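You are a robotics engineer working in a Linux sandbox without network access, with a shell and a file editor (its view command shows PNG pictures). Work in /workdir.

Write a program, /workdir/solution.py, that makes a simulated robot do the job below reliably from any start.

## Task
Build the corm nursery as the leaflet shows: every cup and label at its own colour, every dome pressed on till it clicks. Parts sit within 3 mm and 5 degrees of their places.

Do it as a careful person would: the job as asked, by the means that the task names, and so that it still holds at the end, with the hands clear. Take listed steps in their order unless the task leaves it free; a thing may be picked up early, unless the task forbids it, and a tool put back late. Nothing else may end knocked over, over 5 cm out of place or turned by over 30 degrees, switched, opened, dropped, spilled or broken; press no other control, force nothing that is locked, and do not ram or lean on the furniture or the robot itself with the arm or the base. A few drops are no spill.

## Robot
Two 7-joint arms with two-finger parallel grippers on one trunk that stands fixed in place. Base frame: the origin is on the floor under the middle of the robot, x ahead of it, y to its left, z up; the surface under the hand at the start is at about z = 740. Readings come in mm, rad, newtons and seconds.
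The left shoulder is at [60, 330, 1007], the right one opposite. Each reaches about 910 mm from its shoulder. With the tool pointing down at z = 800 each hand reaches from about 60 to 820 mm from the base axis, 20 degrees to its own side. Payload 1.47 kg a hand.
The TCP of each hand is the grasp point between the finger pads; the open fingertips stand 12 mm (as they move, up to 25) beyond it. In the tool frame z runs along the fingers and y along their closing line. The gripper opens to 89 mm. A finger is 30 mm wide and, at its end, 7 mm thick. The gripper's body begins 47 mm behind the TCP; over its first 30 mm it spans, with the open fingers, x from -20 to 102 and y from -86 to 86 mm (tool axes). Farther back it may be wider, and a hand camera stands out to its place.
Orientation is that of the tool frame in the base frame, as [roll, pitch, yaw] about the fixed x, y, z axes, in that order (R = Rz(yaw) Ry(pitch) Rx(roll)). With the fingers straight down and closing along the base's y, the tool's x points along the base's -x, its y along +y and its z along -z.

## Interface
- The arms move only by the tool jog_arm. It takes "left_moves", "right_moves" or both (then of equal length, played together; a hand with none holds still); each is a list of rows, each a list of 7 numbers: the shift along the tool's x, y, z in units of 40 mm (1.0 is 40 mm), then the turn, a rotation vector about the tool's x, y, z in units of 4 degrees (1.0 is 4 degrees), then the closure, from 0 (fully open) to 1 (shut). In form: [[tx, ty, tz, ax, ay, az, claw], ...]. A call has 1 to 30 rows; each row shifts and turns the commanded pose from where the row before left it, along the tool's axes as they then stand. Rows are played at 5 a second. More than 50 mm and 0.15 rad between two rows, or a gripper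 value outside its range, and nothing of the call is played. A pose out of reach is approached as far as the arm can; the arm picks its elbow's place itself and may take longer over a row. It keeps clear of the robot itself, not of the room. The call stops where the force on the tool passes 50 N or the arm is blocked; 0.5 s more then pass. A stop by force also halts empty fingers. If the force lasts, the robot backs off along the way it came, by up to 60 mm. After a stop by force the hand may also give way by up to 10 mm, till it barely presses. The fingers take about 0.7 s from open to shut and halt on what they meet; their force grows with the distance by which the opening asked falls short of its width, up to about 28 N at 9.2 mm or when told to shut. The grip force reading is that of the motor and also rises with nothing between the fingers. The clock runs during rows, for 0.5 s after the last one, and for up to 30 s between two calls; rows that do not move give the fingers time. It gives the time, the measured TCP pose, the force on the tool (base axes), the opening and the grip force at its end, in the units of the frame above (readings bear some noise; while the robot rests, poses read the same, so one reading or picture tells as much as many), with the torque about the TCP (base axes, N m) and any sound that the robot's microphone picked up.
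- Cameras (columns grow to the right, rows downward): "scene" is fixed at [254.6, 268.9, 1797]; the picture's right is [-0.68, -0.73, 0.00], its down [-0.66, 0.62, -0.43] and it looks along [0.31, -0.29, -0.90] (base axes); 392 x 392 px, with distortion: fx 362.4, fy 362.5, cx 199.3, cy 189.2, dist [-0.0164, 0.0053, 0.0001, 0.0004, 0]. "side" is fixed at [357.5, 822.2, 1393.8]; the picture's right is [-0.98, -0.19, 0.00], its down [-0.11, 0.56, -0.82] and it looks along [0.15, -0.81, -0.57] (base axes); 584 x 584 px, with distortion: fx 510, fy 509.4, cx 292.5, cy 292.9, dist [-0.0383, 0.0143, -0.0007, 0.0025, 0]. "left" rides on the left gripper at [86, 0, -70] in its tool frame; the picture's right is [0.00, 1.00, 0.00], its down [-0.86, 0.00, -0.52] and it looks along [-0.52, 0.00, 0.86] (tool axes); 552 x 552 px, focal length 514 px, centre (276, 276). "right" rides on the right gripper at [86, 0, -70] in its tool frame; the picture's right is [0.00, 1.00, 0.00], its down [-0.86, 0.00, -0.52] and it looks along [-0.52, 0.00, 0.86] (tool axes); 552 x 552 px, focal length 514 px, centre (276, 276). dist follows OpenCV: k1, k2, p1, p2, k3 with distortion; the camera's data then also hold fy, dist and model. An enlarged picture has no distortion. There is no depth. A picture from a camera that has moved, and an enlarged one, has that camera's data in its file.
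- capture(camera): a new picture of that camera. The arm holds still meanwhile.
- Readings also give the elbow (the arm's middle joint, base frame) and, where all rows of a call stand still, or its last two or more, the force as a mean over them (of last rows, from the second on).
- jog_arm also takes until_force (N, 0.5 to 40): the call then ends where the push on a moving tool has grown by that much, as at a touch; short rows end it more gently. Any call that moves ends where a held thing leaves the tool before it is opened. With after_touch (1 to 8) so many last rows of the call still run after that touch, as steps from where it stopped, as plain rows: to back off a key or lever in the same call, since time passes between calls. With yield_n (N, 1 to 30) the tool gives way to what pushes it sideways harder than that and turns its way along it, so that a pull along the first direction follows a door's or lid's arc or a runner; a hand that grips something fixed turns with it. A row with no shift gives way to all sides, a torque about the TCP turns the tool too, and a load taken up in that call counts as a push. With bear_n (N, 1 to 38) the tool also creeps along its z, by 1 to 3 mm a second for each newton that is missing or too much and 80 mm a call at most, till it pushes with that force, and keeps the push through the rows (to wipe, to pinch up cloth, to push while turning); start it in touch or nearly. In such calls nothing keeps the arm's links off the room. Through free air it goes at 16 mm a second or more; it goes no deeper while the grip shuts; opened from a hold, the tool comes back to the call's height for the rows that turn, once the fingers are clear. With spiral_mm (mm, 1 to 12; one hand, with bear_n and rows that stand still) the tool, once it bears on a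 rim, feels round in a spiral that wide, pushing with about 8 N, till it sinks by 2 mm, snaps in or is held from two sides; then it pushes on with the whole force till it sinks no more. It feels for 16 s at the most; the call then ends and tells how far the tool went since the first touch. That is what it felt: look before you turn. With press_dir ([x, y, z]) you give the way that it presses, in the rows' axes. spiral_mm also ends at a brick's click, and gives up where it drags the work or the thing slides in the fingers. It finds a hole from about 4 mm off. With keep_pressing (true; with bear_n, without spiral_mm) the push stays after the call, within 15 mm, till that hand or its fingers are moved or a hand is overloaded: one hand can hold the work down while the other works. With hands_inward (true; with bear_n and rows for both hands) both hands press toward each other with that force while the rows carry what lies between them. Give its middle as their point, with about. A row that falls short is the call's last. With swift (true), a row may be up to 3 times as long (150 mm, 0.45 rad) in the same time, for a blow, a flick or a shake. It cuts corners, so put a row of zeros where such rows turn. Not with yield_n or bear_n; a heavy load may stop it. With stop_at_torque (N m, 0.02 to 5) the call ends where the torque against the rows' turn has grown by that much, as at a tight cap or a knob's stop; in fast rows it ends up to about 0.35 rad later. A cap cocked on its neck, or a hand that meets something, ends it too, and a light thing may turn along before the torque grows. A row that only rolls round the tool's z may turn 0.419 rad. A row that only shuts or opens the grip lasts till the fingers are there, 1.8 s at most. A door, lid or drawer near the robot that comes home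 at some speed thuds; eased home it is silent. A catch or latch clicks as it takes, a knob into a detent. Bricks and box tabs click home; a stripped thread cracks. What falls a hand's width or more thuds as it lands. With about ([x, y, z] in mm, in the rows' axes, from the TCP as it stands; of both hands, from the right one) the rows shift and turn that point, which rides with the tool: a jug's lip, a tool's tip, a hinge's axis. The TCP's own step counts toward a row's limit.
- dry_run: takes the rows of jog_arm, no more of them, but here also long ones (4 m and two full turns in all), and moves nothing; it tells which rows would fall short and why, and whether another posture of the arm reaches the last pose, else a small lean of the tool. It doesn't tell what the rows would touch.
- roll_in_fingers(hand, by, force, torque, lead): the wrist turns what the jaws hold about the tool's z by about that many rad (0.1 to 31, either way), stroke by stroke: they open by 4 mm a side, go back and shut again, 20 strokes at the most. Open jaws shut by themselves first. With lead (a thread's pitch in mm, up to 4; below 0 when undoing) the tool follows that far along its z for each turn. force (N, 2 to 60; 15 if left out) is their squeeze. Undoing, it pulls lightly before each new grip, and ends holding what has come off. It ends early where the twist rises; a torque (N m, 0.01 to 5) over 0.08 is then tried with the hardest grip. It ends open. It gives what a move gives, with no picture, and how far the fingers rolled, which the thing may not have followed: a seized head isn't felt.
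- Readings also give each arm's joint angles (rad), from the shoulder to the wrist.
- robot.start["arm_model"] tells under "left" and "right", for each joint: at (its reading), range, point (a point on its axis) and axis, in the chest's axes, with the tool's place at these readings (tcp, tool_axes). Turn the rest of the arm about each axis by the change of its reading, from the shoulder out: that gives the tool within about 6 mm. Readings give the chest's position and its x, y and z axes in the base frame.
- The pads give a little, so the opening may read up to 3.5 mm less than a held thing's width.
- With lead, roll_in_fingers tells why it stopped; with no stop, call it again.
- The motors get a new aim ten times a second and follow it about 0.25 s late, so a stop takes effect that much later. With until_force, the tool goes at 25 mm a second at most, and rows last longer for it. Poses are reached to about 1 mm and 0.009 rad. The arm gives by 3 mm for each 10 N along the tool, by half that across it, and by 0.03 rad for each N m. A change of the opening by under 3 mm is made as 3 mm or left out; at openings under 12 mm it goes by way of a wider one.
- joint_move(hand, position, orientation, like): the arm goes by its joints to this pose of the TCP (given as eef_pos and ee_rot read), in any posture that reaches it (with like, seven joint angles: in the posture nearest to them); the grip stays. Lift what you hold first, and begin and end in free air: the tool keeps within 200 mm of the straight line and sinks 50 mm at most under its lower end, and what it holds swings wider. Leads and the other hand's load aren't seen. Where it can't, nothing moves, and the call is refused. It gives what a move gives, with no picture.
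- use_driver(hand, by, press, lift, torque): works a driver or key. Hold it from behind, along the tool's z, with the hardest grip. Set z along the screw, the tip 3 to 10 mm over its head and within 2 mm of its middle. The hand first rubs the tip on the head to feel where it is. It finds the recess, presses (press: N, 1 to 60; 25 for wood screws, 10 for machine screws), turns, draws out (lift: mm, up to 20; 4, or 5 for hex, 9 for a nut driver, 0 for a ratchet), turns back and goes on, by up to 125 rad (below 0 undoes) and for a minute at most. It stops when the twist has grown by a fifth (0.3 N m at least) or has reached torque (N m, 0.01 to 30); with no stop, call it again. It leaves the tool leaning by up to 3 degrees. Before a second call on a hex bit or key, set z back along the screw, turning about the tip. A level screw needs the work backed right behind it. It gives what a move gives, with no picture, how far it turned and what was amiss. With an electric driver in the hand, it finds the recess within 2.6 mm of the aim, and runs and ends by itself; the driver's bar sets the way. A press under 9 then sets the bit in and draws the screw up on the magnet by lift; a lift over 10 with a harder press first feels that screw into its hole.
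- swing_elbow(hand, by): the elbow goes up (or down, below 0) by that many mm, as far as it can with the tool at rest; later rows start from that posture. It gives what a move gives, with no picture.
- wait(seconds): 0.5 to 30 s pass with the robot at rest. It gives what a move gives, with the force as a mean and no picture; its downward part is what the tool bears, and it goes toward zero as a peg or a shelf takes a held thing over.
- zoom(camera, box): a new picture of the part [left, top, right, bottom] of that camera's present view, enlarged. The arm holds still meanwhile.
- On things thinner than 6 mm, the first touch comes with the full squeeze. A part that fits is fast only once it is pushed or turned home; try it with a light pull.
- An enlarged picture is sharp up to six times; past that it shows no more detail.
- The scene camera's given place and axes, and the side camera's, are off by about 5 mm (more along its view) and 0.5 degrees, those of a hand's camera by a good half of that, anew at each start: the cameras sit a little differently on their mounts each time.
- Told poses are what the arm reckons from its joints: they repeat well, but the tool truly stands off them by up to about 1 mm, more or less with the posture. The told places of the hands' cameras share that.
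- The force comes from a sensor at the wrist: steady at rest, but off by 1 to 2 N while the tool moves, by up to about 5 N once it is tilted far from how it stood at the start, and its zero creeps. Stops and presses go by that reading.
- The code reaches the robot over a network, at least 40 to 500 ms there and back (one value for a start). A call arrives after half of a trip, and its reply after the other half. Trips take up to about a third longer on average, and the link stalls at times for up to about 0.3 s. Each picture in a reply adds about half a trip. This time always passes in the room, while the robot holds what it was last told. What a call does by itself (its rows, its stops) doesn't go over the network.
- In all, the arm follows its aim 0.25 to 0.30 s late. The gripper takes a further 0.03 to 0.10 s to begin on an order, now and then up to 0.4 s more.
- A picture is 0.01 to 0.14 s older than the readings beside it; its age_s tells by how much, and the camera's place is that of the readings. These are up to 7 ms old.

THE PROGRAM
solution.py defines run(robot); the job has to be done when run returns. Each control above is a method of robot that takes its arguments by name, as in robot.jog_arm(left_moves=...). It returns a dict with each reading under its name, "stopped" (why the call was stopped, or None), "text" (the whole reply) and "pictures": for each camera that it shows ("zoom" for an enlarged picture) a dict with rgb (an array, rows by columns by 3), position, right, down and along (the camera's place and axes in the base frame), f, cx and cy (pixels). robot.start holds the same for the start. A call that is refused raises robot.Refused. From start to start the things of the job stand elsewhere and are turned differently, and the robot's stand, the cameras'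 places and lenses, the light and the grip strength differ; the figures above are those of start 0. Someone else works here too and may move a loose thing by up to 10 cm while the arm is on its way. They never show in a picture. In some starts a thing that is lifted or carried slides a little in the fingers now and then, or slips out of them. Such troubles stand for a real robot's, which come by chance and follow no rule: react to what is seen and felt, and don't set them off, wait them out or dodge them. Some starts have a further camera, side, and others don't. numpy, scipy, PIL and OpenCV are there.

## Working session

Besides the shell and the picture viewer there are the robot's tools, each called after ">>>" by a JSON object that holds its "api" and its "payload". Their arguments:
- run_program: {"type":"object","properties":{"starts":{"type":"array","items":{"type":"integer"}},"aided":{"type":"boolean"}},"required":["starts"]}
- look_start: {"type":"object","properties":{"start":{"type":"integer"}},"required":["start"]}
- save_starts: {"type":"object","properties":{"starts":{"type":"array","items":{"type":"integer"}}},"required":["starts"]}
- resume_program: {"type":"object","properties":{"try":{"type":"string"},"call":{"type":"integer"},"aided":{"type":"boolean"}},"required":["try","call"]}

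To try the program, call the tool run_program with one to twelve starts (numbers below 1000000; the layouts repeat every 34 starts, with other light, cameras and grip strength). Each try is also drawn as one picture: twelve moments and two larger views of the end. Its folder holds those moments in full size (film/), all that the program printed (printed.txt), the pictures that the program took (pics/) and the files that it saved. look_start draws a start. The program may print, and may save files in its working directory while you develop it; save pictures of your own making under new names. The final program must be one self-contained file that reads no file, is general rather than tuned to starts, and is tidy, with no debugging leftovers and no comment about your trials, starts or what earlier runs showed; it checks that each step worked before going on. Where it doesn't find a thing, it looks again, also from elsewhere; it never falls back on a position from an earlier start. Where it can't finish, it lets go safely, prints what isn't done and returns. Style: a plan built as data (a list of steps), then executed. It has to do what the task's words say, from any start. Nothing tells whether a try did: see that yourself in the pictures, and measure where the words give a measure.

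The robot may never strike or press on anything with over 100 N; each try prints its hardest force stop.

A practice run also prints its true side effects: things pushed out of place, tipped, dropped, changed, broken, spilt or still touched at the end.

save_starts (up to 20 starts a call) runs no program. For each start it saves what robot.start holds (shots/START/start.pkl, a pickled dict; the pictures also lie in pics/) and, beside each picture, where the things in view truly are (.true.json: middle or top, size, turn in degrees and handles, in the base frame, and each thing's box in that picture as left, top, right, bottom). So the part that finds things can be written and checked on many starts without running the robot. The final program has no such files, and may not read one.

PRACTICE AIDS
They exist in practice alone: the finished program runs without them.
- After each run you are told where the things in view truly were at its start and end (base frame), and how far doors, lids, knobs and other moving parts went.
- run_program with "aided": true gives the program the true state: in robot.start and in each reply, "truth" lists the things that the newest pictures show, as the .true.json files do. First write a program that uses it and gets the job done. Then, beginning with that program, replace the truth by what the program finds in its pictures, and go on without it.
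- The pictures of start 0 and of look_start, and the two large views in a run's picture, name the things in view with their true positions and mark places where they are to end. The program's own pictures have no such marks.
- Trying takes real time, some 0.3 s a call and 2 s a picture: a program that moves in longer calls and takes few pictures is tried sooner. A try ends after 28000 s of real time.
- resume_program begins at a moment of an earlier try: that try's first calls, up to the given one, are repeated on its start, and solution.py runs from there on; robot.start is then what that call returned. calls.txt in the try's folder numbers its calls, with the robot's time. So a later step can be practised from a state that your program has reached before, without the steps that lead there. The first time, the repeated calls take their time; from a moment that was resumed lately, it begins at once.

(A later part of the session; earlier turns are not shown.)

```bash
cd /workdir && cat src/c_shapes.py src/d_vision.py
```

```text
# ---------------------------------------------------------------- the parts' shapes
# A shape is a list of solids and marks. Its origin is the middle of the part's foot.


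def circle(centre, radius, gap):
    count = max(12, int(2 * np.pi * radius / gap))
    a = np.arange(count) * 2 * np.pi / count
    return (centre + radius * np.c_[np.cos(a), np.sin(a), 0 * a]), np.c_[-np.sin(a), np.cos(a), 0 * a]


def line(start, end, gap):
    count = max(3, int(np.linalg.norm(end - start) / gap))
    share = (np.arange(count)[:, None] + 1.0) / (count + 1)
    return start + share * (end - start), np.tile(unit(end - start), (count, 1))


class Lathe:
    """A solid of revolution from (radius, height) corners; rims names those that show as circles."""

    def __init__(self, corners, rims, at=(0, 0, 0), opaque=True):
        self.corners, self.rims, self.at, self.opaque = np.array(corners, float), rims, vec(*at), opaque

    def edges(self, eye, gap):
        found = [circle(self.at + UP * self.corners[i, 1], self.corners[i, 0], gap) for i in self.rims]
        eye = eye - self.at
        for (r0, z0), (r1, z1) in zip(self.corners, self.corners[1:]):
            if z1 - z0 < 2.0:
                continue
            cosine = (r0 + (r1 - r0) / (z1 - z0) * (eye[2] - z0)) / max(np.hypot(*eye[:2]), 1e-6)
            for sign in (-1, 1) if abs(cosine) < 0.9 else ():
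                a = np.arctan2(eye[1], eye[0]) + sign * np.arccos(cosine)
                out = vec(np.cos(a), np.sin(a), 0)
                found.append(line(self.at + r0 * out + z0 * UP, self.at + r1 * out + z1 * UP, gap))
        return found

    def hides(self, points, eye):
        hidden = np.zeros(len(points), bool)
        if not self.opaque:
            return hidden
        start, way = points - self.at, unit(eye - points)
        radii, heights = self.corners.T
        middle = UP * heights.mean() - start
        nearest = (middle * way).sum(1)
        size = np.hypot(radii.max(), np.abs(heights - heights.mean()).max())
        near = np.flatnonzero(np.linalg.norm(middle - nearest[:, None] * way, axis=1) < size)
        steps = np.maximum(nearest[near, None] - size, 0.6) + np.linspace(0, 2 * size, 50)
        probe = start[near, None] + steps[..., None] * way[near, None]
        radius = np.interp(probe[..., 2], heights + 1e-6 * np.arange(len(heights)), radii, left=0, right=0)
        hidden[near] = (np.hypot(probe[..., 0], probe[..., 1]) < radius - 0.15).any(1)
        return hidden


class Block:
    """A box between two corners."""

    def __init__(self, low, high, shows=True):
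        self.low, self.high, self.shows = np.minimum(vec(*low), high), np.maximum(vec(*low), high), shows

    def edges(self, eye, gap):
        found = []
        for axis in range(3) if self.shows else ():
            for first, second in ((0, 0), (0, 1), (1, 0), (1, 1)):
                start = np.where(np.roll([0, first, second], axis), self.high, self.low)
                end = start.copy()
                end[axis] = self.high[axis]
                found.append(line(start, end, gap))
        return found

    def hides(self, points, eye):
        way = eye - points + 1e-9
        a, b = (self.low + 0.05 - points) / way, (self.high - 0.05 - points) / way
        enter, leave = np.minimum(a, b).max(1), np.maximum(a, b).min(1)
        return (enter < leave) & (leave > 0) & (enter < 1)


class Marks:
    """Circles (x, y, z, radius) and rectangles (x, y, z, half length, half width, corner) on level faces."""

    def __init__(self, circles=(), rectangles=()):
        self.circles, self.rectangles = circles, rectangles

    def edges(self, eye, gap):
        found = [circle(vec(x, y, z), radius, gap) for x, y, z, radius in self.circles]
        for x, y, z, a, b, corner in self.rectangles:
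            for s in (-1, 1):
                found.append(line(vec(x - a + corner, y + s * b, z), vec(x + a - corner, y + s * b, z), gap))
                found.append(line(vec(x + s * a, y - b + corner, z), vec(x + s * a, y + b - corner, z), gap))
        return found

    def hides(self, points, eye):
        return np.zeros(len(points), bool)


PEGS = [(x, y) for x in (-121.0, 121.0) for y in (-54.0, 54.0)]
RINGS = {"white": [(x, -36.0) for x in (-50.0, 20.0, 90.0)], "purple": [(x, 36.0) for x in (-50.0, 20.0, 90.0)]}
SOCKETS = {"white": (-103.0, -27.5), "purple": (-103.0, 27.5)}
STAND_SLOTS = [(0.0, y, 8.0) for y in (-30.0, 30.0)]
HANDLE = -15.0
BASE_FLOOR, LEG_SHOULDER, DECK_PLATE, CUP_FLANGE, CUP_STEP = 6.0, 31.0, 4.0, 27.0, 41.0

SHAPES = {
    "base": [Marks(rectangles=[(0, 0, 13, 142, 75, 12)]),
             *[Lathe([(4, 6), (4, 18.3), (2.3, 20)], (0, 1, 2), (x, y, 0)) for x, y in PEGS]],
    "leg": [Lathe([(8, 0), (8, 31), (3.8, 31), (3.8, 37.5), (1.9, 40)], (0, 1, 2, 3, 4))],
    "deck": [Marks([(x, y, 4, r) for row in RINGS.values() for x, y in row for r in (22.2, 28.5)]
                   + [(x, y, 4, 4.4) for x, y in PEGS],
                   [(0, 0, 4, 132, 66, 0)] + [(x, y, 24, a, b, 0) for x, y in SOCKETS.values()
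                                              for a, b in ((9.5, 5), (7.8, 3.3))]),
             Block((HANDLE - 10, -5, 4), (HANDLE + 10, 5, 28), shows=False),
             *[Block((x - 9.5, y - 5, 4), (x + 9.5, y + 5, 24), shows=False) for x, y in SOCKETS.values()]],
    "cup": [Lathe([(17, 0), (20.3, 27), (25, 27), (25, 41), (22, 41), (22, 47.5), (20.7, 49), (19.5, 49)],
                  (0, 2, 3, 5, 7))],
    "dome": [Lathe([(8, 42), (8, 54), (7, 55)], (0, 1)),
             Lathe([(25, 0), (25, 27), (23.5, 33), (19.5, 38), (14, 41)], (0,), opaque=False)],
    "label": [Block((-6, -1.5, 0), (6, 1.5, 50)), Block((-22, -1.5, 50), (22, 1.5, 78))],
    "stand": [Marks(rectangles=[(0, 0, 7.5, 18, 50, 3)])],
}
SHAPES["peg"] = [Lathe([(4, 0), (4, 12.3), (2.3, 14)], (0, 1, 2))]
SHAPES["frame"] = SHAPES["base"][:1] + [Lathe(SHAPES["leg"][0].corners, (1, 2, 3, 4), (x, y, BASE_FLOOR)) for x, y in PEGS]

# Room that each part takes: (x, y, half length, half width, rounding, height).
ROOM = {
    "base": [(0, 0, 142, 75, 0, 6), *[(0, y, 140, 0, 2, 14) for y in (-73, 73)],
             *[(x, 0, 0, 73, 2, 14) for x in (-140, 140)], *[(x, y, 0, 0, 4, 20) for x, y in PEGS]],
    "leg": [(0, 0, 0, 0, 8, 40)],
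    "deck": [(0, 0, 132, 66, 0, 4), (HANDLE, 0, 10, 5, 0, 28), *[(x, y, 9.5, 5, 0, 24) for x, y in SOCKETS.values()]],
    "cup": [(0, 0, 0, 0, 25, 49), (0, 0, 0, 0, 18, 72)],
    "dome": [(0, 0, 0, 0, 25, 42), (0, 0, 0, 0, 8, 55)],
    "label": [(0, 0, 22, 2, 0, 78)],
    "stand": [(0, 0, 18, 50, 0, 8), *[(0, y, 9.5, 5, 0, 30) for y in (-30, 30)]],
}


@dataclass(eq=False)
class Thing(Pose):
    kind: str = None
    colour: str = None
    match: float = 0.0

    @property
    def shape(self):
        return SHAPES[self.kind]


@dataclass(eq=False)
class Fingers(Thing):
    opening: float = FULL_OPENING

    @property
    def shape(self):
        inner, tip = self.opening / 2 - 1.0, tip_depth(self.opening)
        return [Block((-17, s * inner, tip - 55), (17, s * (inner + 20), tip + 3), shows=False) for s in (-1, 1)]


# ---------------------------------------------------------------- pictures and model fitting


def sample(image, pixels, border=cv2.BORDER_REPLICATE):
    """Reads an image at a table of (column, row) places."""
    grid = (pixels - 0.5).astype(np.float32)
    return cv2.remap(image, grid[..., 0], grid[..., 1], cv2.INTER_LINEAR, borderMode=border)


def mount_pose(error):
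    """The camera in the tool's frame, given its mount's three shifts and three turns."""
    return CAMERA.carry(Pose(error[:3], Rotation.from_rotvec(np.radians(error[3:])).as_matrix()))


class View:
    """A hand camera's picture, with the pose that the hand had."""

    def __init__(self, picture, hand, mount_error):
        self.hand, self.f, self.centre = hand, picture["f"], vec(picture["cx"], picture["cy"])
        self.size = vec(*picture["rgb"].shape[1::-1])
        self.light = np.log(picture["rgb"].astype(np.float32) + 16.0)
        self.grey = self.light.mean(2)
        self.slopes, self.shades = {}, None
        self.set_mount(mount_error)

    def set_mount(self, error):
        camera = self.hand.carry(mount_pose(error))
        self.eye, self.axes = camera.place, camera.axes

    def project(self, points):
        seen = (points - self.eye) @ self.axes
        return self.centre + self.f * seen[..., :2] / np.maximum(seen[..., 2:], 1.0)

    def on_level(self, pixels, height):
        flat = (np.asarray(pixels, float) - self.centre) / self.f
        rays = np.concatenate([flat, np.ones_like(flat[..., :1])], -1) @ self.axes.T
        return self.eye + rays * (height - self.eye[2]) / np.minimum(rays[..., 2:], -1e-3)

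    def pixels_per_mm(self, point):
        return self.f / max((point - self.eye) @ self.axes[:, 2], 30.0)

    def shows(self, points, others=(), border=3.0):
        """Which of the points are in the picture and hidden by neither the fingers nor the others."""
        pixels = self.project(points)
        seen = ((pixels > border) & (pixels < self.size - border)).all(1)
        for thing in (self.hand, *others):
            local, eye = thing.local(points), thing.local(self.eye)
            for solid in thing.shape:
                seen[seen] = ~solid.hides(local[seen], eye)
        return seen

    def mean_at(self, image, points, others=()):
        """The image's mean over those of the points that are in view."""
        seen = self.shows(points, others)
        return sample(image, self.project(points[seen])[None])[0].mean(0) if seen.any() else 0 * image[0, 0]

    def edge_strength(self, pixels, normals, blur):
        """How strong an edge runs across the normals, in units of the picture's usual slope."""
        if blur not in self.slopes:
            soft = cv2.GaussianBlur(self.light, (0, 0), blur)
            du, dv = cv2.Scharr(soft, cv2.CV_32F, 1, 0) / 32, cv2.Scharr(soft, cv2.CV_32F, 0, 1) / 32
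            tensor = np.dstack([(du * du).sum(2), (du * dv).sum(2), (dv * dv).sum(2)])
            self.slopes[blur] = tensor / max(np.median(tensor[..., 0] + tensor[..., 2]), 2e-5 / blur ** 2)
        uu, uv, vv = np.moveaxis(sample(self.slopes[blur], pixels, cv2.BORDER_CONSTANT), -1, 0)
        u, v = normals[..., 0], normals[..., 1]
        across = u * u * uu + 2 * u * v * uv + v * v * vv
        return np.sqrt(np.maximum(across - 3 * (uu + vv - across), 0))

    def outline(self, thing, others=(), gap=4.0):
        """Points on the thing's visible edges, in its own frame, and the edges' normals in the picture."""
        eye = thing.local(self.eye)
        edges = [e for solid in thing.shape for e in solid.edges(eye, gap / self.pixels_per_mm(thing.place))]
        local, tangents = (np.vstack(part) for part in zip(*edges))
        seen = self.shows(thing.point(local), (thing, *others))
        local, tangents = local[seen], tangents[seen]
        along = self.project(thing.point(local + 0.1 * tangents)) - self.project(thing.point(local))
        return local, unit(along + 1e-9)[:, ::-1] * (1, -1)


def shifted(thing, change, frame, pivot):
    """The thing moved by three shifts and three turns (about pivot), given in frame."""
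    swing = Rotation.from_rotvec(frame @ np.radians(change[3:])).as_matrix()
    return replace(thing, place=pivot + swing @ (thing.place - pivot) + frame @ change[:3], axes=swing @ thing.axes)


def sweep(view, thing, spans, others=(), frame=np.eye(3), pivot=None):
    """Tries the thing on a grid of poses, as wide as the six spans, and gives the best of them."""
    pivot = thing.place if pivot is None else pivot
    local, normals = view.outline(thing, others, gap=6.0)
    if len(local) < 8:
        return thing
    keep = np.linspace(0, len(local) - 1, min(len(local), 260)).astype(int)
    arms, normals = thing.point(local[keep]) - pivot, normals[keep]
    scale = view.pixels_per_mm(pivot)
    travel = np.array(spans, float) * scale * np.r_[np.ones(3), np.full(3, np.radians(np.linalg.norm(arms, axis=1).mean()))]
    step = 1.5
    while np.prod(2 * np.ceil(travel / step) + 1) > 9000:
        step *= 1.15
    axes = [np.linspace(-span, span, int(2 * np.ceil(t / step) + 1)) for span, t in zip(spans, travel)]
    changes = np.stack(np.meshgrid(*axes, indexing="ij"), -1).reshape(-1, 6)
    swings = Rotation.from_rotvec(np.radians(changes[:, 3:]) @ frame.T).as_matrix()
    points = pivot + arms @ swings.transpose(0, 2, 1) + (changes[:, :3] @ frame.T)[:, None]
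    strength = view.edge_strength(view.project(points), normals, max(1.0, round(step * 0.6 * 2) / 2))
    score = (strength / (strength + 4.0)).mean(1)
    return shifted(thing, changes[np.argmax(score)], frame, pivot)


def settle(view, thing, play, others=(), frame=np.eye(3), pivot=None):
    """Draws the thing's edges onto those in the picture, within the play of its six freedoms.

    The result's match is the share of its visible edges that the picture bears out.
    """
    pivot = thing.place if pivot is None else pivot
    play = np.maximum(np.array(play, float), 1e-4)
    change, now = np.zeros(6), thing
    for reach in (6.0, 4.0, 3.0, 2.0, 2.0):
        local, normals = view.outline(now, others)
        if len(local) < 8:
            return replace(thing, match=0.0)
        offsets = np.arange(-reach - 0.25, reach + 0.3, 0.25)
        pixels = view.project(now.point(local))
        strength = view.edge_strength(pixels[:, None] + offsets[:, None] * normals[:, None], normals[:, None], 1.2)
        peaks = (strength[:, 1:-1] >= strength[:, :-2]) & (strength[:, 1:-1] > strength[:, 2:])
        merit = (strength / (strength + 4.0))[:, 1:-1] * peaks * np.exp(-(offsets[1:-1] / reach) ** 2)
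        best = merit.argmax(1)
        found = np.take_along_axis(strength[:, 1:-1] * peaks, best[:, None], 1)[:, 0]
        aims = pixels + offsets[1:-1][best, None] * normals
        for _ in range(4):
            points = now.point(local)
            pixels = view.project(points)
            miss = ((aims - pixels) * normals).sum(1)
            slope = np.stack([((view.project(points + 0.01 * a) - pixels) * normals).sum(1) / 0.01 for a in frame.T], 1)
            arms = (points - pivot) @ frame - change[:3]
            jacobian = np.c_[slope, np.radians(np.cross(arms, slope))]
            weight = found ** 2 / (found ** 2 + 9.0) / (1 + (3 * miss / reach) ** 2) ** 2
            normal = jacobian.T @ (jacobian * weight[:, None]) + np.diag(4.0 / play ** 2)
            change = change + np.linalg.solve(normal, jacobian.T @ (weight * miss) - 4.0 * change / play ** 2)
            now = shifted(thing, change, frame, pivot)
    return replace(now, match=float(np.mean((found > 2.0) & (np.abs(miss) < 1.5))))


def locate(view, thing, reach, swing=0.0, others=()):
    """Finds a thing that stands level within reach and swing of where it is thought to be."""
    rough = sweep(view, thing, (reach, reach, 0, 0, 0, swing), others)
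    return settle(view, rough, (3, 3, 0, 0, 0, min(swing, 3)), others)



def measure_mount(views, deck):
    """The error of a camera's mount, from the deck as it shows in pictures from several sides."""
    seen = []
    for view in views:
        fit = sweep(view, deck, (9, 9, 0, 0, 0, 3))
        for _ in range(2):
            fit = settle(view, fit, (8, 8, 8, 1.5, 1.5, 2))
        if fit.match > 0.5:
            seen.append((view.hand, Pose(view.eye, view.axes).relate(fit)))
    if len(seen) < 3:
        raise Trouble("the deck doesn't show well enough to measure the camera's mount")

    def misses(values):
        truly = Pose(vec(*values[6:8], deck.place[2]), turn(UP, values[8]))
        terms = [values[:3] / (2, 2, 4), values[3:6] / 0.4]
        for hand, fit in seen:
            miss = truly.relate(hand.carry(mount_pose(values[:6])).carry(fit))
            terms += [miss.place / 0.5, np.degrees(Rotation.from_matrix(miss.axes).as_rotvec()) / (0.15, 0.1, 0.08)]
        return np.concatenate(terms)

    return least_squares(misses, np.r_[np.zeros(6), deck.place[:2], deck.yaw], loss="soft_l1", f_scale=2.0).x[:6]
```

```bash
cd /workdir && cat src/e_find.py src/f_room.py
```

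```text
# ---------------------------------------------------------------- finding things on the table

MAP_CORNER, MAP_CELL, MAP_SHAPE = vec(170, -660), 2.0, (400, 660)
WOOD_TINT = vec(-0.26, -0.27)
COLOURS = ("wood", "green", "purple", "white")


def ramp(value, none, full):
    return np.clip((value - none) / (full - none), 0, 1)


def wood_tint(views):
    """The table's colour in these pictures, as (green less red, blue less green)."""
    tints = np.vstack([np.diff(view.light[:360:4, ::4].reshape(-1, 3)) for view in views])
    tint = np.median(tints[tints.sum(1) < np.percentile(tints.sum(1), 60)], axis=0)
    return np.median(tints[np.linalg.norm(tints - tint, axis=1) < 0.12], axis=0)


def colours(view, tint):
    """For each pixel, how much it is each of COLOURS, from 0 to 1; white stands for all greys."""
    a, b = np.moveaxis(np.diff(cv2.GaussianBlur(view.light, (0, 0), 0.8)) - tint + WOOD_TINT, -1, 0)
    green = ramp(a, 0.10, 0.20) * ramp(b, 0.02, -0.04)
    purple = ramp(b, 0.17, 0.29) * ramp(a, -0.02, -0.10)
    wood = ramp(a + b, -0.22, -0.34) * ramp(a, 0.0, -0.08)
    return np.dstack([wood, green, purple, np.clip(1 - wood - green - purple, 0, 1)]).astype(np.float32)


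def map_points(height):
    rows, columns = np.indices(MAP_SHAPE)
    return np.dstack([MAP_CORNER[0] + MAP_CELL * rows, MAP_CORNER[1] + MAP_CELL * columns, np.full(MAP_SHAPE, height)])


def flatten(view, image, height):
    """The image laid onto the table's map at this height, and which cells it shows."""
    points = map_points(height)
    seen = view.shows(points.reshape(-1, 3)).reshape(MAP_SHAPE)
    return sample(image, view.project(points)), seen


def stencil(reach, yaw=0.0):
    """The x and y of the map's cells round a thing turned by yaw, in the thing's frame."""
    steps = np.arange(-int(reach / MAP_CELL), int(reach / MAP_CELL) + 1) * MAP_CELL
    x, y = np.meshgrid(steps, steps, indexing="ij")
    c, s = np.cos(np.radians(yaw)), np.sin(np.radians(yaw))
    return c * x + s * y, c * y - s * x


def mean_under(image, mask):
    return cv2.filter2D(image, -1, (mask / mask.sum()).astype(np.float32), borderType=cv2.BORDER_CONSTANT)


def ring_mean(image, inner, outer):
    radius = np.hypot(*stencil(outer))
    return mean_under(image, (radius >= inner) & (radius <= outer))


def summits(score, least, spacing):
    """The x and y of the score's peaks, best first."""
    size = 2 * int(spacing / MAP_CELL) + 1
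    score = cv2.GaussianBlur(score, (0, 0), 0.7)
    cells = np.argwhere((score >= cv2.dilate(score, np.ones((size, size)))) & (score > least))
    return [MAP_CORNER + MAP_CELL * cell for cell in sorted(cells, key=lambda c: -score[tuple(c)])[:14]]


def best_pose(kind, score_at, yaws):
    """The thing at the place and yaw where score_at(yaw) peaks."""
    best = None
    for yaw in yaws:
        score = score_at(yaw)
        cell = np.unravel_index(np.argmax(score), MAP_SHAPE)
        if best is None or score[cell] > best.match:
            place = vec(*(MAP_CORNER + MAP_CELL * vec(*cell)), TABLE)
            best = Thing(place, turn(UP, yaw), kind, match=float(score[cell]))
    return best


def find_green_plate(kind, wood, green):
    _, _, half_x, half_y, _, _ = ROOM[kind][0]

    def score_at(yaw):
        x, y = stencil(np.hypot(half_x, half_y) + 16, yaw)
        outside = np.maximum(np.abs(x) - half_x, np.abs(y) - half_y)
        return mean_under(green, outside < 0) + mean_under(wood - green, (outside > 4) & (outside < 14)) - 1
    return best_pose(kind, score_at, np.arange(0, 180, 4))


def find_deck(wood, purple, grey):
    def score_at(yaw):
        x, y = stencil(150, yaw)
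        near = {colour: np.min([np.hypot(x - a, y - b) for a, b in row], 0) for colour, row in RINGS.items()}
        plate = (np.abs(x) < 130) & (np.abs(y) < 64) & (near["white"] > 23) & (near["purple"] > 30)
        return (mean_under(purple, np.abs(near["purple"] - 25) < 3) + mean_under(grey, plate)
                - mean_under(grey, near["white"] < 16)) / 2
    return best_pose("deck", score_at, np.arange(0, 360, 4))


def round_candidates(view):
    """Places in one picture where a cup, a dome or a leg may stand."""
    flat, seen = flatten(view, view.shades, TABLE + 46)
    wood, _, purple, grey = np.moveaxis(flat * seen[..., None], -1, 0).copy()
    filled = ring_mean(seen - wood, 6, 17)
    for colour, rim in (("purple", purple), ("white", grey)):
        score = ring_mean(rim, 20, 24) + filled - 1 - 0.5 * ring_mean(rim, 29, 33)
        yield from (Thing(vec(*at, TABLE), kind="cup", colour=colour) for at in summits(score, 0.5, 20))
    flat, seen = flatten(view, view.shades[..., 1].copy(), TABLE + 51)
    score = ring_mean(flat * seen, 0, 7) - 2 * ring_mean(flat * seen, 14, 20)
    yield from (Thing(vec(*at, TABLE), kind="dome") for at in summits(score, 0.4, 15))
    flat, seen = flatten(view, np.dstack([view.grey, view.shades[..., 0]]), TABLE + 17)
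    light, wood = np.moveaxis(flat, -1, 0).copy()
    score = (ring_mean(light, 16, 22) - ring_mean(light, 0, 6)) * ring_mean(1 - wood, 0, 6) * seen
    score *= ring_mean(wood + ~seen, 16, 26).astype(np.float32) > 0.35
    yield from (Thing(vec(*at, TABLE), kind="leg") for at in summits(score, 0.12, 12))



def mosaic(views, height):
    """The colours of the whole table as they lie at this height, one map for each of COLOURS."""
    total, count = np.zeros(MAP_SHAPE + (4,), np.float32), np.zeros(MAP_SHAPE, np.float32)
    for view in views:
        flat, seen = flatten(view, view.shades, height)
        total += flat * seen[..., None]
        count += seen
    return np.moveaxis(total / np.maximum(count, 1)[..., None], -1, 0).copy()


def corners(thing, margin=0.0):
    """For each block of the room that the thing takes, points round its foot and its top."""
    out = circle(np.zeros(3), 1.0, 1.0)[0]
    return [thing.point(np.vstack([vec(x, y, z) + np.sign(out + 1e-9) * (half_x, half_y, 0) + (rounding + margin) * out
                                   for z in (0, top)]))
            for x, y, half_x, half_y, rounding, top in ROOM[thing.kind]]


def band(thing, inner, outer, height):
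    """Points in a flat ring round the thing's axis."""
    return thing.point(np.vstack([circle(UP * height, radius, 2.0)[0] for radius in np.linspace(inner, outer, 4)]))


def likeness(view, thing):
    """How far the thing's colours and grain in the picture are those of its kind, from 0 to 1."""
    grain = np.abs(view.grey - cv2.GaussianBlur(view.grey, (0, 0), 2.5 * view.pixels_per_mm(thing.place)))
    if thing.kind == "cup":
        rim = view.mean_at(view.shades, band(thing, 21, 24, 43))[COLOURS.index(thing.colour)]
        return ramp(rim, 0.3, 0.7) * ramp(view.mean_at(grain, band(thing, 6, 16, 45)), 0.055, 0.095)
    if thing.kind == "dome":
        knob = band(thing, 1, 5.5, 55)
        return ramp(view.mean_at(view.shades, knob)[1], 0.4, 0.8) * ramp(view.mean_at(grain, knob), 0.09, 0.045)
    if thing.kind == "leg":
        body = np.vstack([band(thing, 1, 6, height) for height in (8, 18, 28)])
        darkness = view.mean_at(view.grey, band(thing, 13, 22, 0), [thing]) - view.mean_at(view.grey, body)
        return ramp(darkness, 0.1, 0.35) * ramp(view.mean_at(view.shades, body)[3], 0.5, 0.85)
    if thing.kind == "label":
        edge = thing.point(line(vec(-21, 0, 77), vec(21, 0, 77), 2.0)[0])
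        return ramp(view.mean_at(view.shades, edge)[COLOURS.index(thing.colour)], 0.2, 0.6)
    return 1.0


def stands_free(view, thing):
    """How far a round thing has bare table round it, from 0 to 1."""
    radius = ROOM[thing.kind][0][4]
    return ramp(view.mean_at(view.shades, band(thing, radius + 5, radius + 14, 0), [thing])[0], 0.35, 0.85)


def confirm(views, thing, reach, swing=0.0, tests=(likeness,)):
    """The thing as it best fits the views; its match is the mean over those that show it well."""
    seen = np.array([view.shows(np.vstack(corners(thing))).mean() for view in views])
    views = [view for view, share in zip(views, seen) if share > 0.85 * seen.max()]
    if not views:
        return replace(thing, match=0.0)
    fits = [locate(view, thing, reach, swing) for view in views]
    best = max(fits, key=lambda fit: fit.match)
    marks = [fit.match * np.prod([test(view, fit) for test in tests]) if fit.match > 0.3 and apart(fit, best) < 5 else 0
             for view, fit in zip(views, fits)]
    return replace(best, match=float(np.mean(marks) + max(marks)) / 2)


def apart(thing, other):
    return np.linalg.norm((thing.place - other.place)[:2])


def covers(thing, other, margin):
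    """Whether the other stands within the margin round the thing's foot."""
    _, _, half_x, half_y, rounding, _ = ROOM[thing.kind][0]
    return np.linalg.norm(np.maximum(np.abs(thing.local(other.place)[:2]) - (half_x, half_y), 0)) < rounding + margin


def find_round_parts(views, wanted, taken):
    """Up to as many of each (kind, colour) as are wanted, standing on the table beside the taken things."""
    tried = []
    for guess in (guess for view in views for guess in round_candidates(view)):
        known = any((old.kind, old.colour) == (guess.kind, guess.colour) and apart(old, guess) < 6 for old in tried)
        if wanted[guess.kind, guess.colour] and not known and not any(covers(thing, guess, 3) for thing in taken):
            tried.append(guess)
    found = []
    fits = [confirm(views, guess, 5, tests=(likeness, stands_free)) for guess in tried]
    for fit in sorted(fits, key=lambda fit: -fit.match - 0.3 * (fit.kind == "cup" and fit.match > 0.5)):
        alike = sum((old.kind, old.colour) == (fit.kind, fit.colour) for old in found)
        crowded = any(covers(old, fit, ROOM[fit.kind][0][4] - 5) for old in found)
        if fit.match > 0.3 and alike < wanted[fit.kind, fit.colour] and not crowded:
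            found.append(fit)
    return found


def find_labels(views, stand, colours_wanted):
    found = []
    for colour in colours_wanted:
        slots = [stand.carry(Thing(vec(*slot), kind="label", colour=colour)) for slot in STAND_SLOTS]
        found.append(max((confirm(views, slot, 2, 2) for slot in slots), key=lambda fit: fit.match))
    return [label for label in found if label.match > 0.3]


def find_clutter(views, things):
    """The map's cells where something else than the known things hides the table."""
    strange, bare = np.zeros(MAP_SHAPE, bool), np.zeros(MAP_SHAPE, bool)
    for view in views:
        known = np.zeros(view.grey.shape, np.float32)
        for points in (points for thing in things for points in corners(thing, 5.0)):
            if view.shows(points, border=-200).any():
                cv2.fillConvexPoly(known, cv2.convexHull(view.project(points).astype(np.int32)), 1.0)
        flat, seen = flatten(view, np.dstack([view.shades[..., 0], known]), TABLE)
        bare |= seen & (flat[..., 0] > 0.5)
        strange |= seen & (flat[..., 1] < 0.5)
    return cv2.morphologyEx((strange & ~bare).astype(np.uint8), cv2.MORPH_OPEN, np.ones((4, 4), np.uint8))


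# ---------------------------------------------------------------- room for the hand


@dataclass(frozen=True)
class Handling:
    """How a kind of part is held and put in."""
    width: float        # between the pads
    low: float          # of the fingertips' lowest corner, over the part's foot
    sides: tuple        # of the part on which the camera may be
    entry: float        # over its seat, where the part first meets the nursery
    push: float         # in newtons, to bring it home
    centre: float = 0.0  # of the grip, along the part's x


ALL_ROUND = tuple(range(0, 360, 10))
HANDLING = {
    "leg": Handling(16, 13, ALL_ROUND, 14, 10),
    "deck": Handling(20, 8, (90, 270), 9, 10, HANDLE),
    "cup": Handling(50, 29.5, ALL_ROUND, 27, 6),
    "dome": Handling(16, 43.5, ALL_ROUND, 8, 30),
    "label": Handling(3, 58, (0, 180), 22, 10),
}
TILTS = (0, 8, 14, 20, 26, 32, 40)
APPROACH_GAP, RELEASE_GAP = 18.0, 8.0


def grip_pose(part, yaw, tilt):
    """The tool's pose that holds the upright part, with the camera toward yaw."""
    handling, axes, slant = HANDLING[part.kind], tool_axes(yaw, tilt), np.radians(tilt)
    tips = part.point((handling.centre, 0, handling.low)) + turn(UP, yaw) @ vec(9 * np.sin(slant), 0, 15 * abs(np.sin(slant)))
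    return Pose(tips - tip_depth(handling.width) * axes[:, 2], axes)


def box_points(low, high, gap):
    steps = [np.linspace(a, b, int(np.ceil((b - a) / gap)) + 1) for a, b in zip(low, high)]
    points = np.stack(np.meshgrid(*steps), -1).reshape(-1, 3)
    return points[((points == low) | (points == high)).any(1)]


def hand_points(*openings):
    """Points on the hand's skin in the tool's frame, with the fingers at each of the openings."""
    boxes = [((-25, -50, -60), (25, 50, -47), 17), ((-40, -50, -150), (40, 50, -75), 25),
             ((75, -15, -98), (108, 15, -65), 15), ((-57, -20, -118), (-40, 20, -80), 20),
             ((-55, -55, -260), (55, 55, -150), 37)]
    for opening in openings:
        y, tip = opening / 2, tip_depth(opening)
        finger = [((-15, y, tip - 40), (15, y + 7, tip), 8), ((-10, y + 7, tip - 38), (10, y + 14, tip - 9), 10),
                  ((-10, y + 7, tip - 52), (10, y + 19, tip - 38), 14), ((-8, y + 19, tip - 66), (8, y + 30, tip - 53), 16),
                  ((-8, y + 30, tip - 85), (8, y + 42, tip - 66), 19)]
        boxes += finger + [((a[0], -b[1], a[2]), (b[0], -a[1], b[2]), gap) for a, b, gap in finger]
    return np.vstack([box_points(*box) for box in boxes])


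def underside(thing):
    """Points under the thing."""
    _, _, half_x, half_y, rounding, _ = ROOM[thing.kind][0]
    size = vec(half_x + 0.85 * rounding, half_y + 0.85 * rounding, 0)
    return thing.point(box_points(-size, size, 12))


class Relief:
    """A map of heights, to tell how far points lie under them."""

    def __init__(self, heights):
        self.widened = {0: heights.astype(np.float32)}

    @classmethod
    def of_things(cls, things):
        heights, points = np.full(MAP_SHAPE, TABLE), map_points(TABLE)
        for thing in things:
            (row, column), size = np.round((thing.place[:2] - MAP_CORNER) / MAP_CELL).astype(int), 90
            window = np.s_[max(row - size, 0):max(row + size, 0), max(column - size, 0):max(column + size, 0)]
            local = (points[window] - thing.place) @ turn(UP, thing.yaw)
            for x, y, half_x, half_y, rounding, top in ROOM[thing.kind]:
                beyond = np.maximum(np.abs(local[..., :2] - (x, y)) - (half_x, half_y), 0)
                inside = np.linalg.norm(beyond, axis=-1) <= rounding + 0.5
                heights[window][inside] = np.maximum(heights[window][inside], thing.place[2] + top)
        return cls(heights)

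    @classmethod
    def of_clutter(cls, cells):
        """Unknown things are taken to be the taller the wider they are."""
        inward = MAP_CELL * cv2.distanceTransform(cells, cv2.DIST_L2, 3)
        return cls(TABLE + np.minimum(np.minimum(8 * inward, 60 + 2 * inward), 260))

    def overlap(self, points, margin):
        """How far the points must rise to clear all that lies within the margin of them."""
        if margin not in self.widened:
            disc = np.hypot(*stencil(margin)) <= margin + 0.5
            self.widened[margin] = cv2.dilate(self.widened[0], disc.astype(np.uint8))
        cells = np.clip(np.round((points[:, :2] - MAP_CORNER) / MAP_CELL).astype(int), 0, np.array(MAP_SHAPE) - 1)
        return float((self.widened[margin][cells[:, 0], cells[:, 1]] - points[:, 2]).max())


def grip_cost(arm, pose, points, relief, clutter):
    """How awkward it is to bring the hand straight down to this pose; infinite where it can't be done."""
    points = pose.point(points)
    if not (arm.reaches(pose) and arm.reaches(pose.moved(UP * 90), 6.0)) or relief.overlap(points, 0) > -1.0:
        return np.inf
    tight = sum(cost * (relief.overlap(points, margin) > -1.0) for margin, cost in ((2, 20), (4, 6), (8, 2), (14, 0.7)))
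    crowded = sum(cost * np.clip(clutter.overlap(points, margin) / 20, 0, 3) for margin, cost in ((0, 10), (12, 3), (26, 1)))
    return tight + crowded + (arm.twist(pose) / 110) ** 4 + (wrap(pose.yaw) / 120) ** 2


def best_side(arm, thing, tilt, gap, relief, clutter):
    """The cost and the camera's yaw of the best way to have the hand on the thing at this tilt."""
    handling = HANDLING[thing.kind]
    points = hand_points(handling.width, handling.width + gap)
    return min((grip_cost(arm, grip_pose(thing, thing.yaw + side, tilt), points, relief, clutter), thing.yaw + side)
               for side in handling.sides)
```

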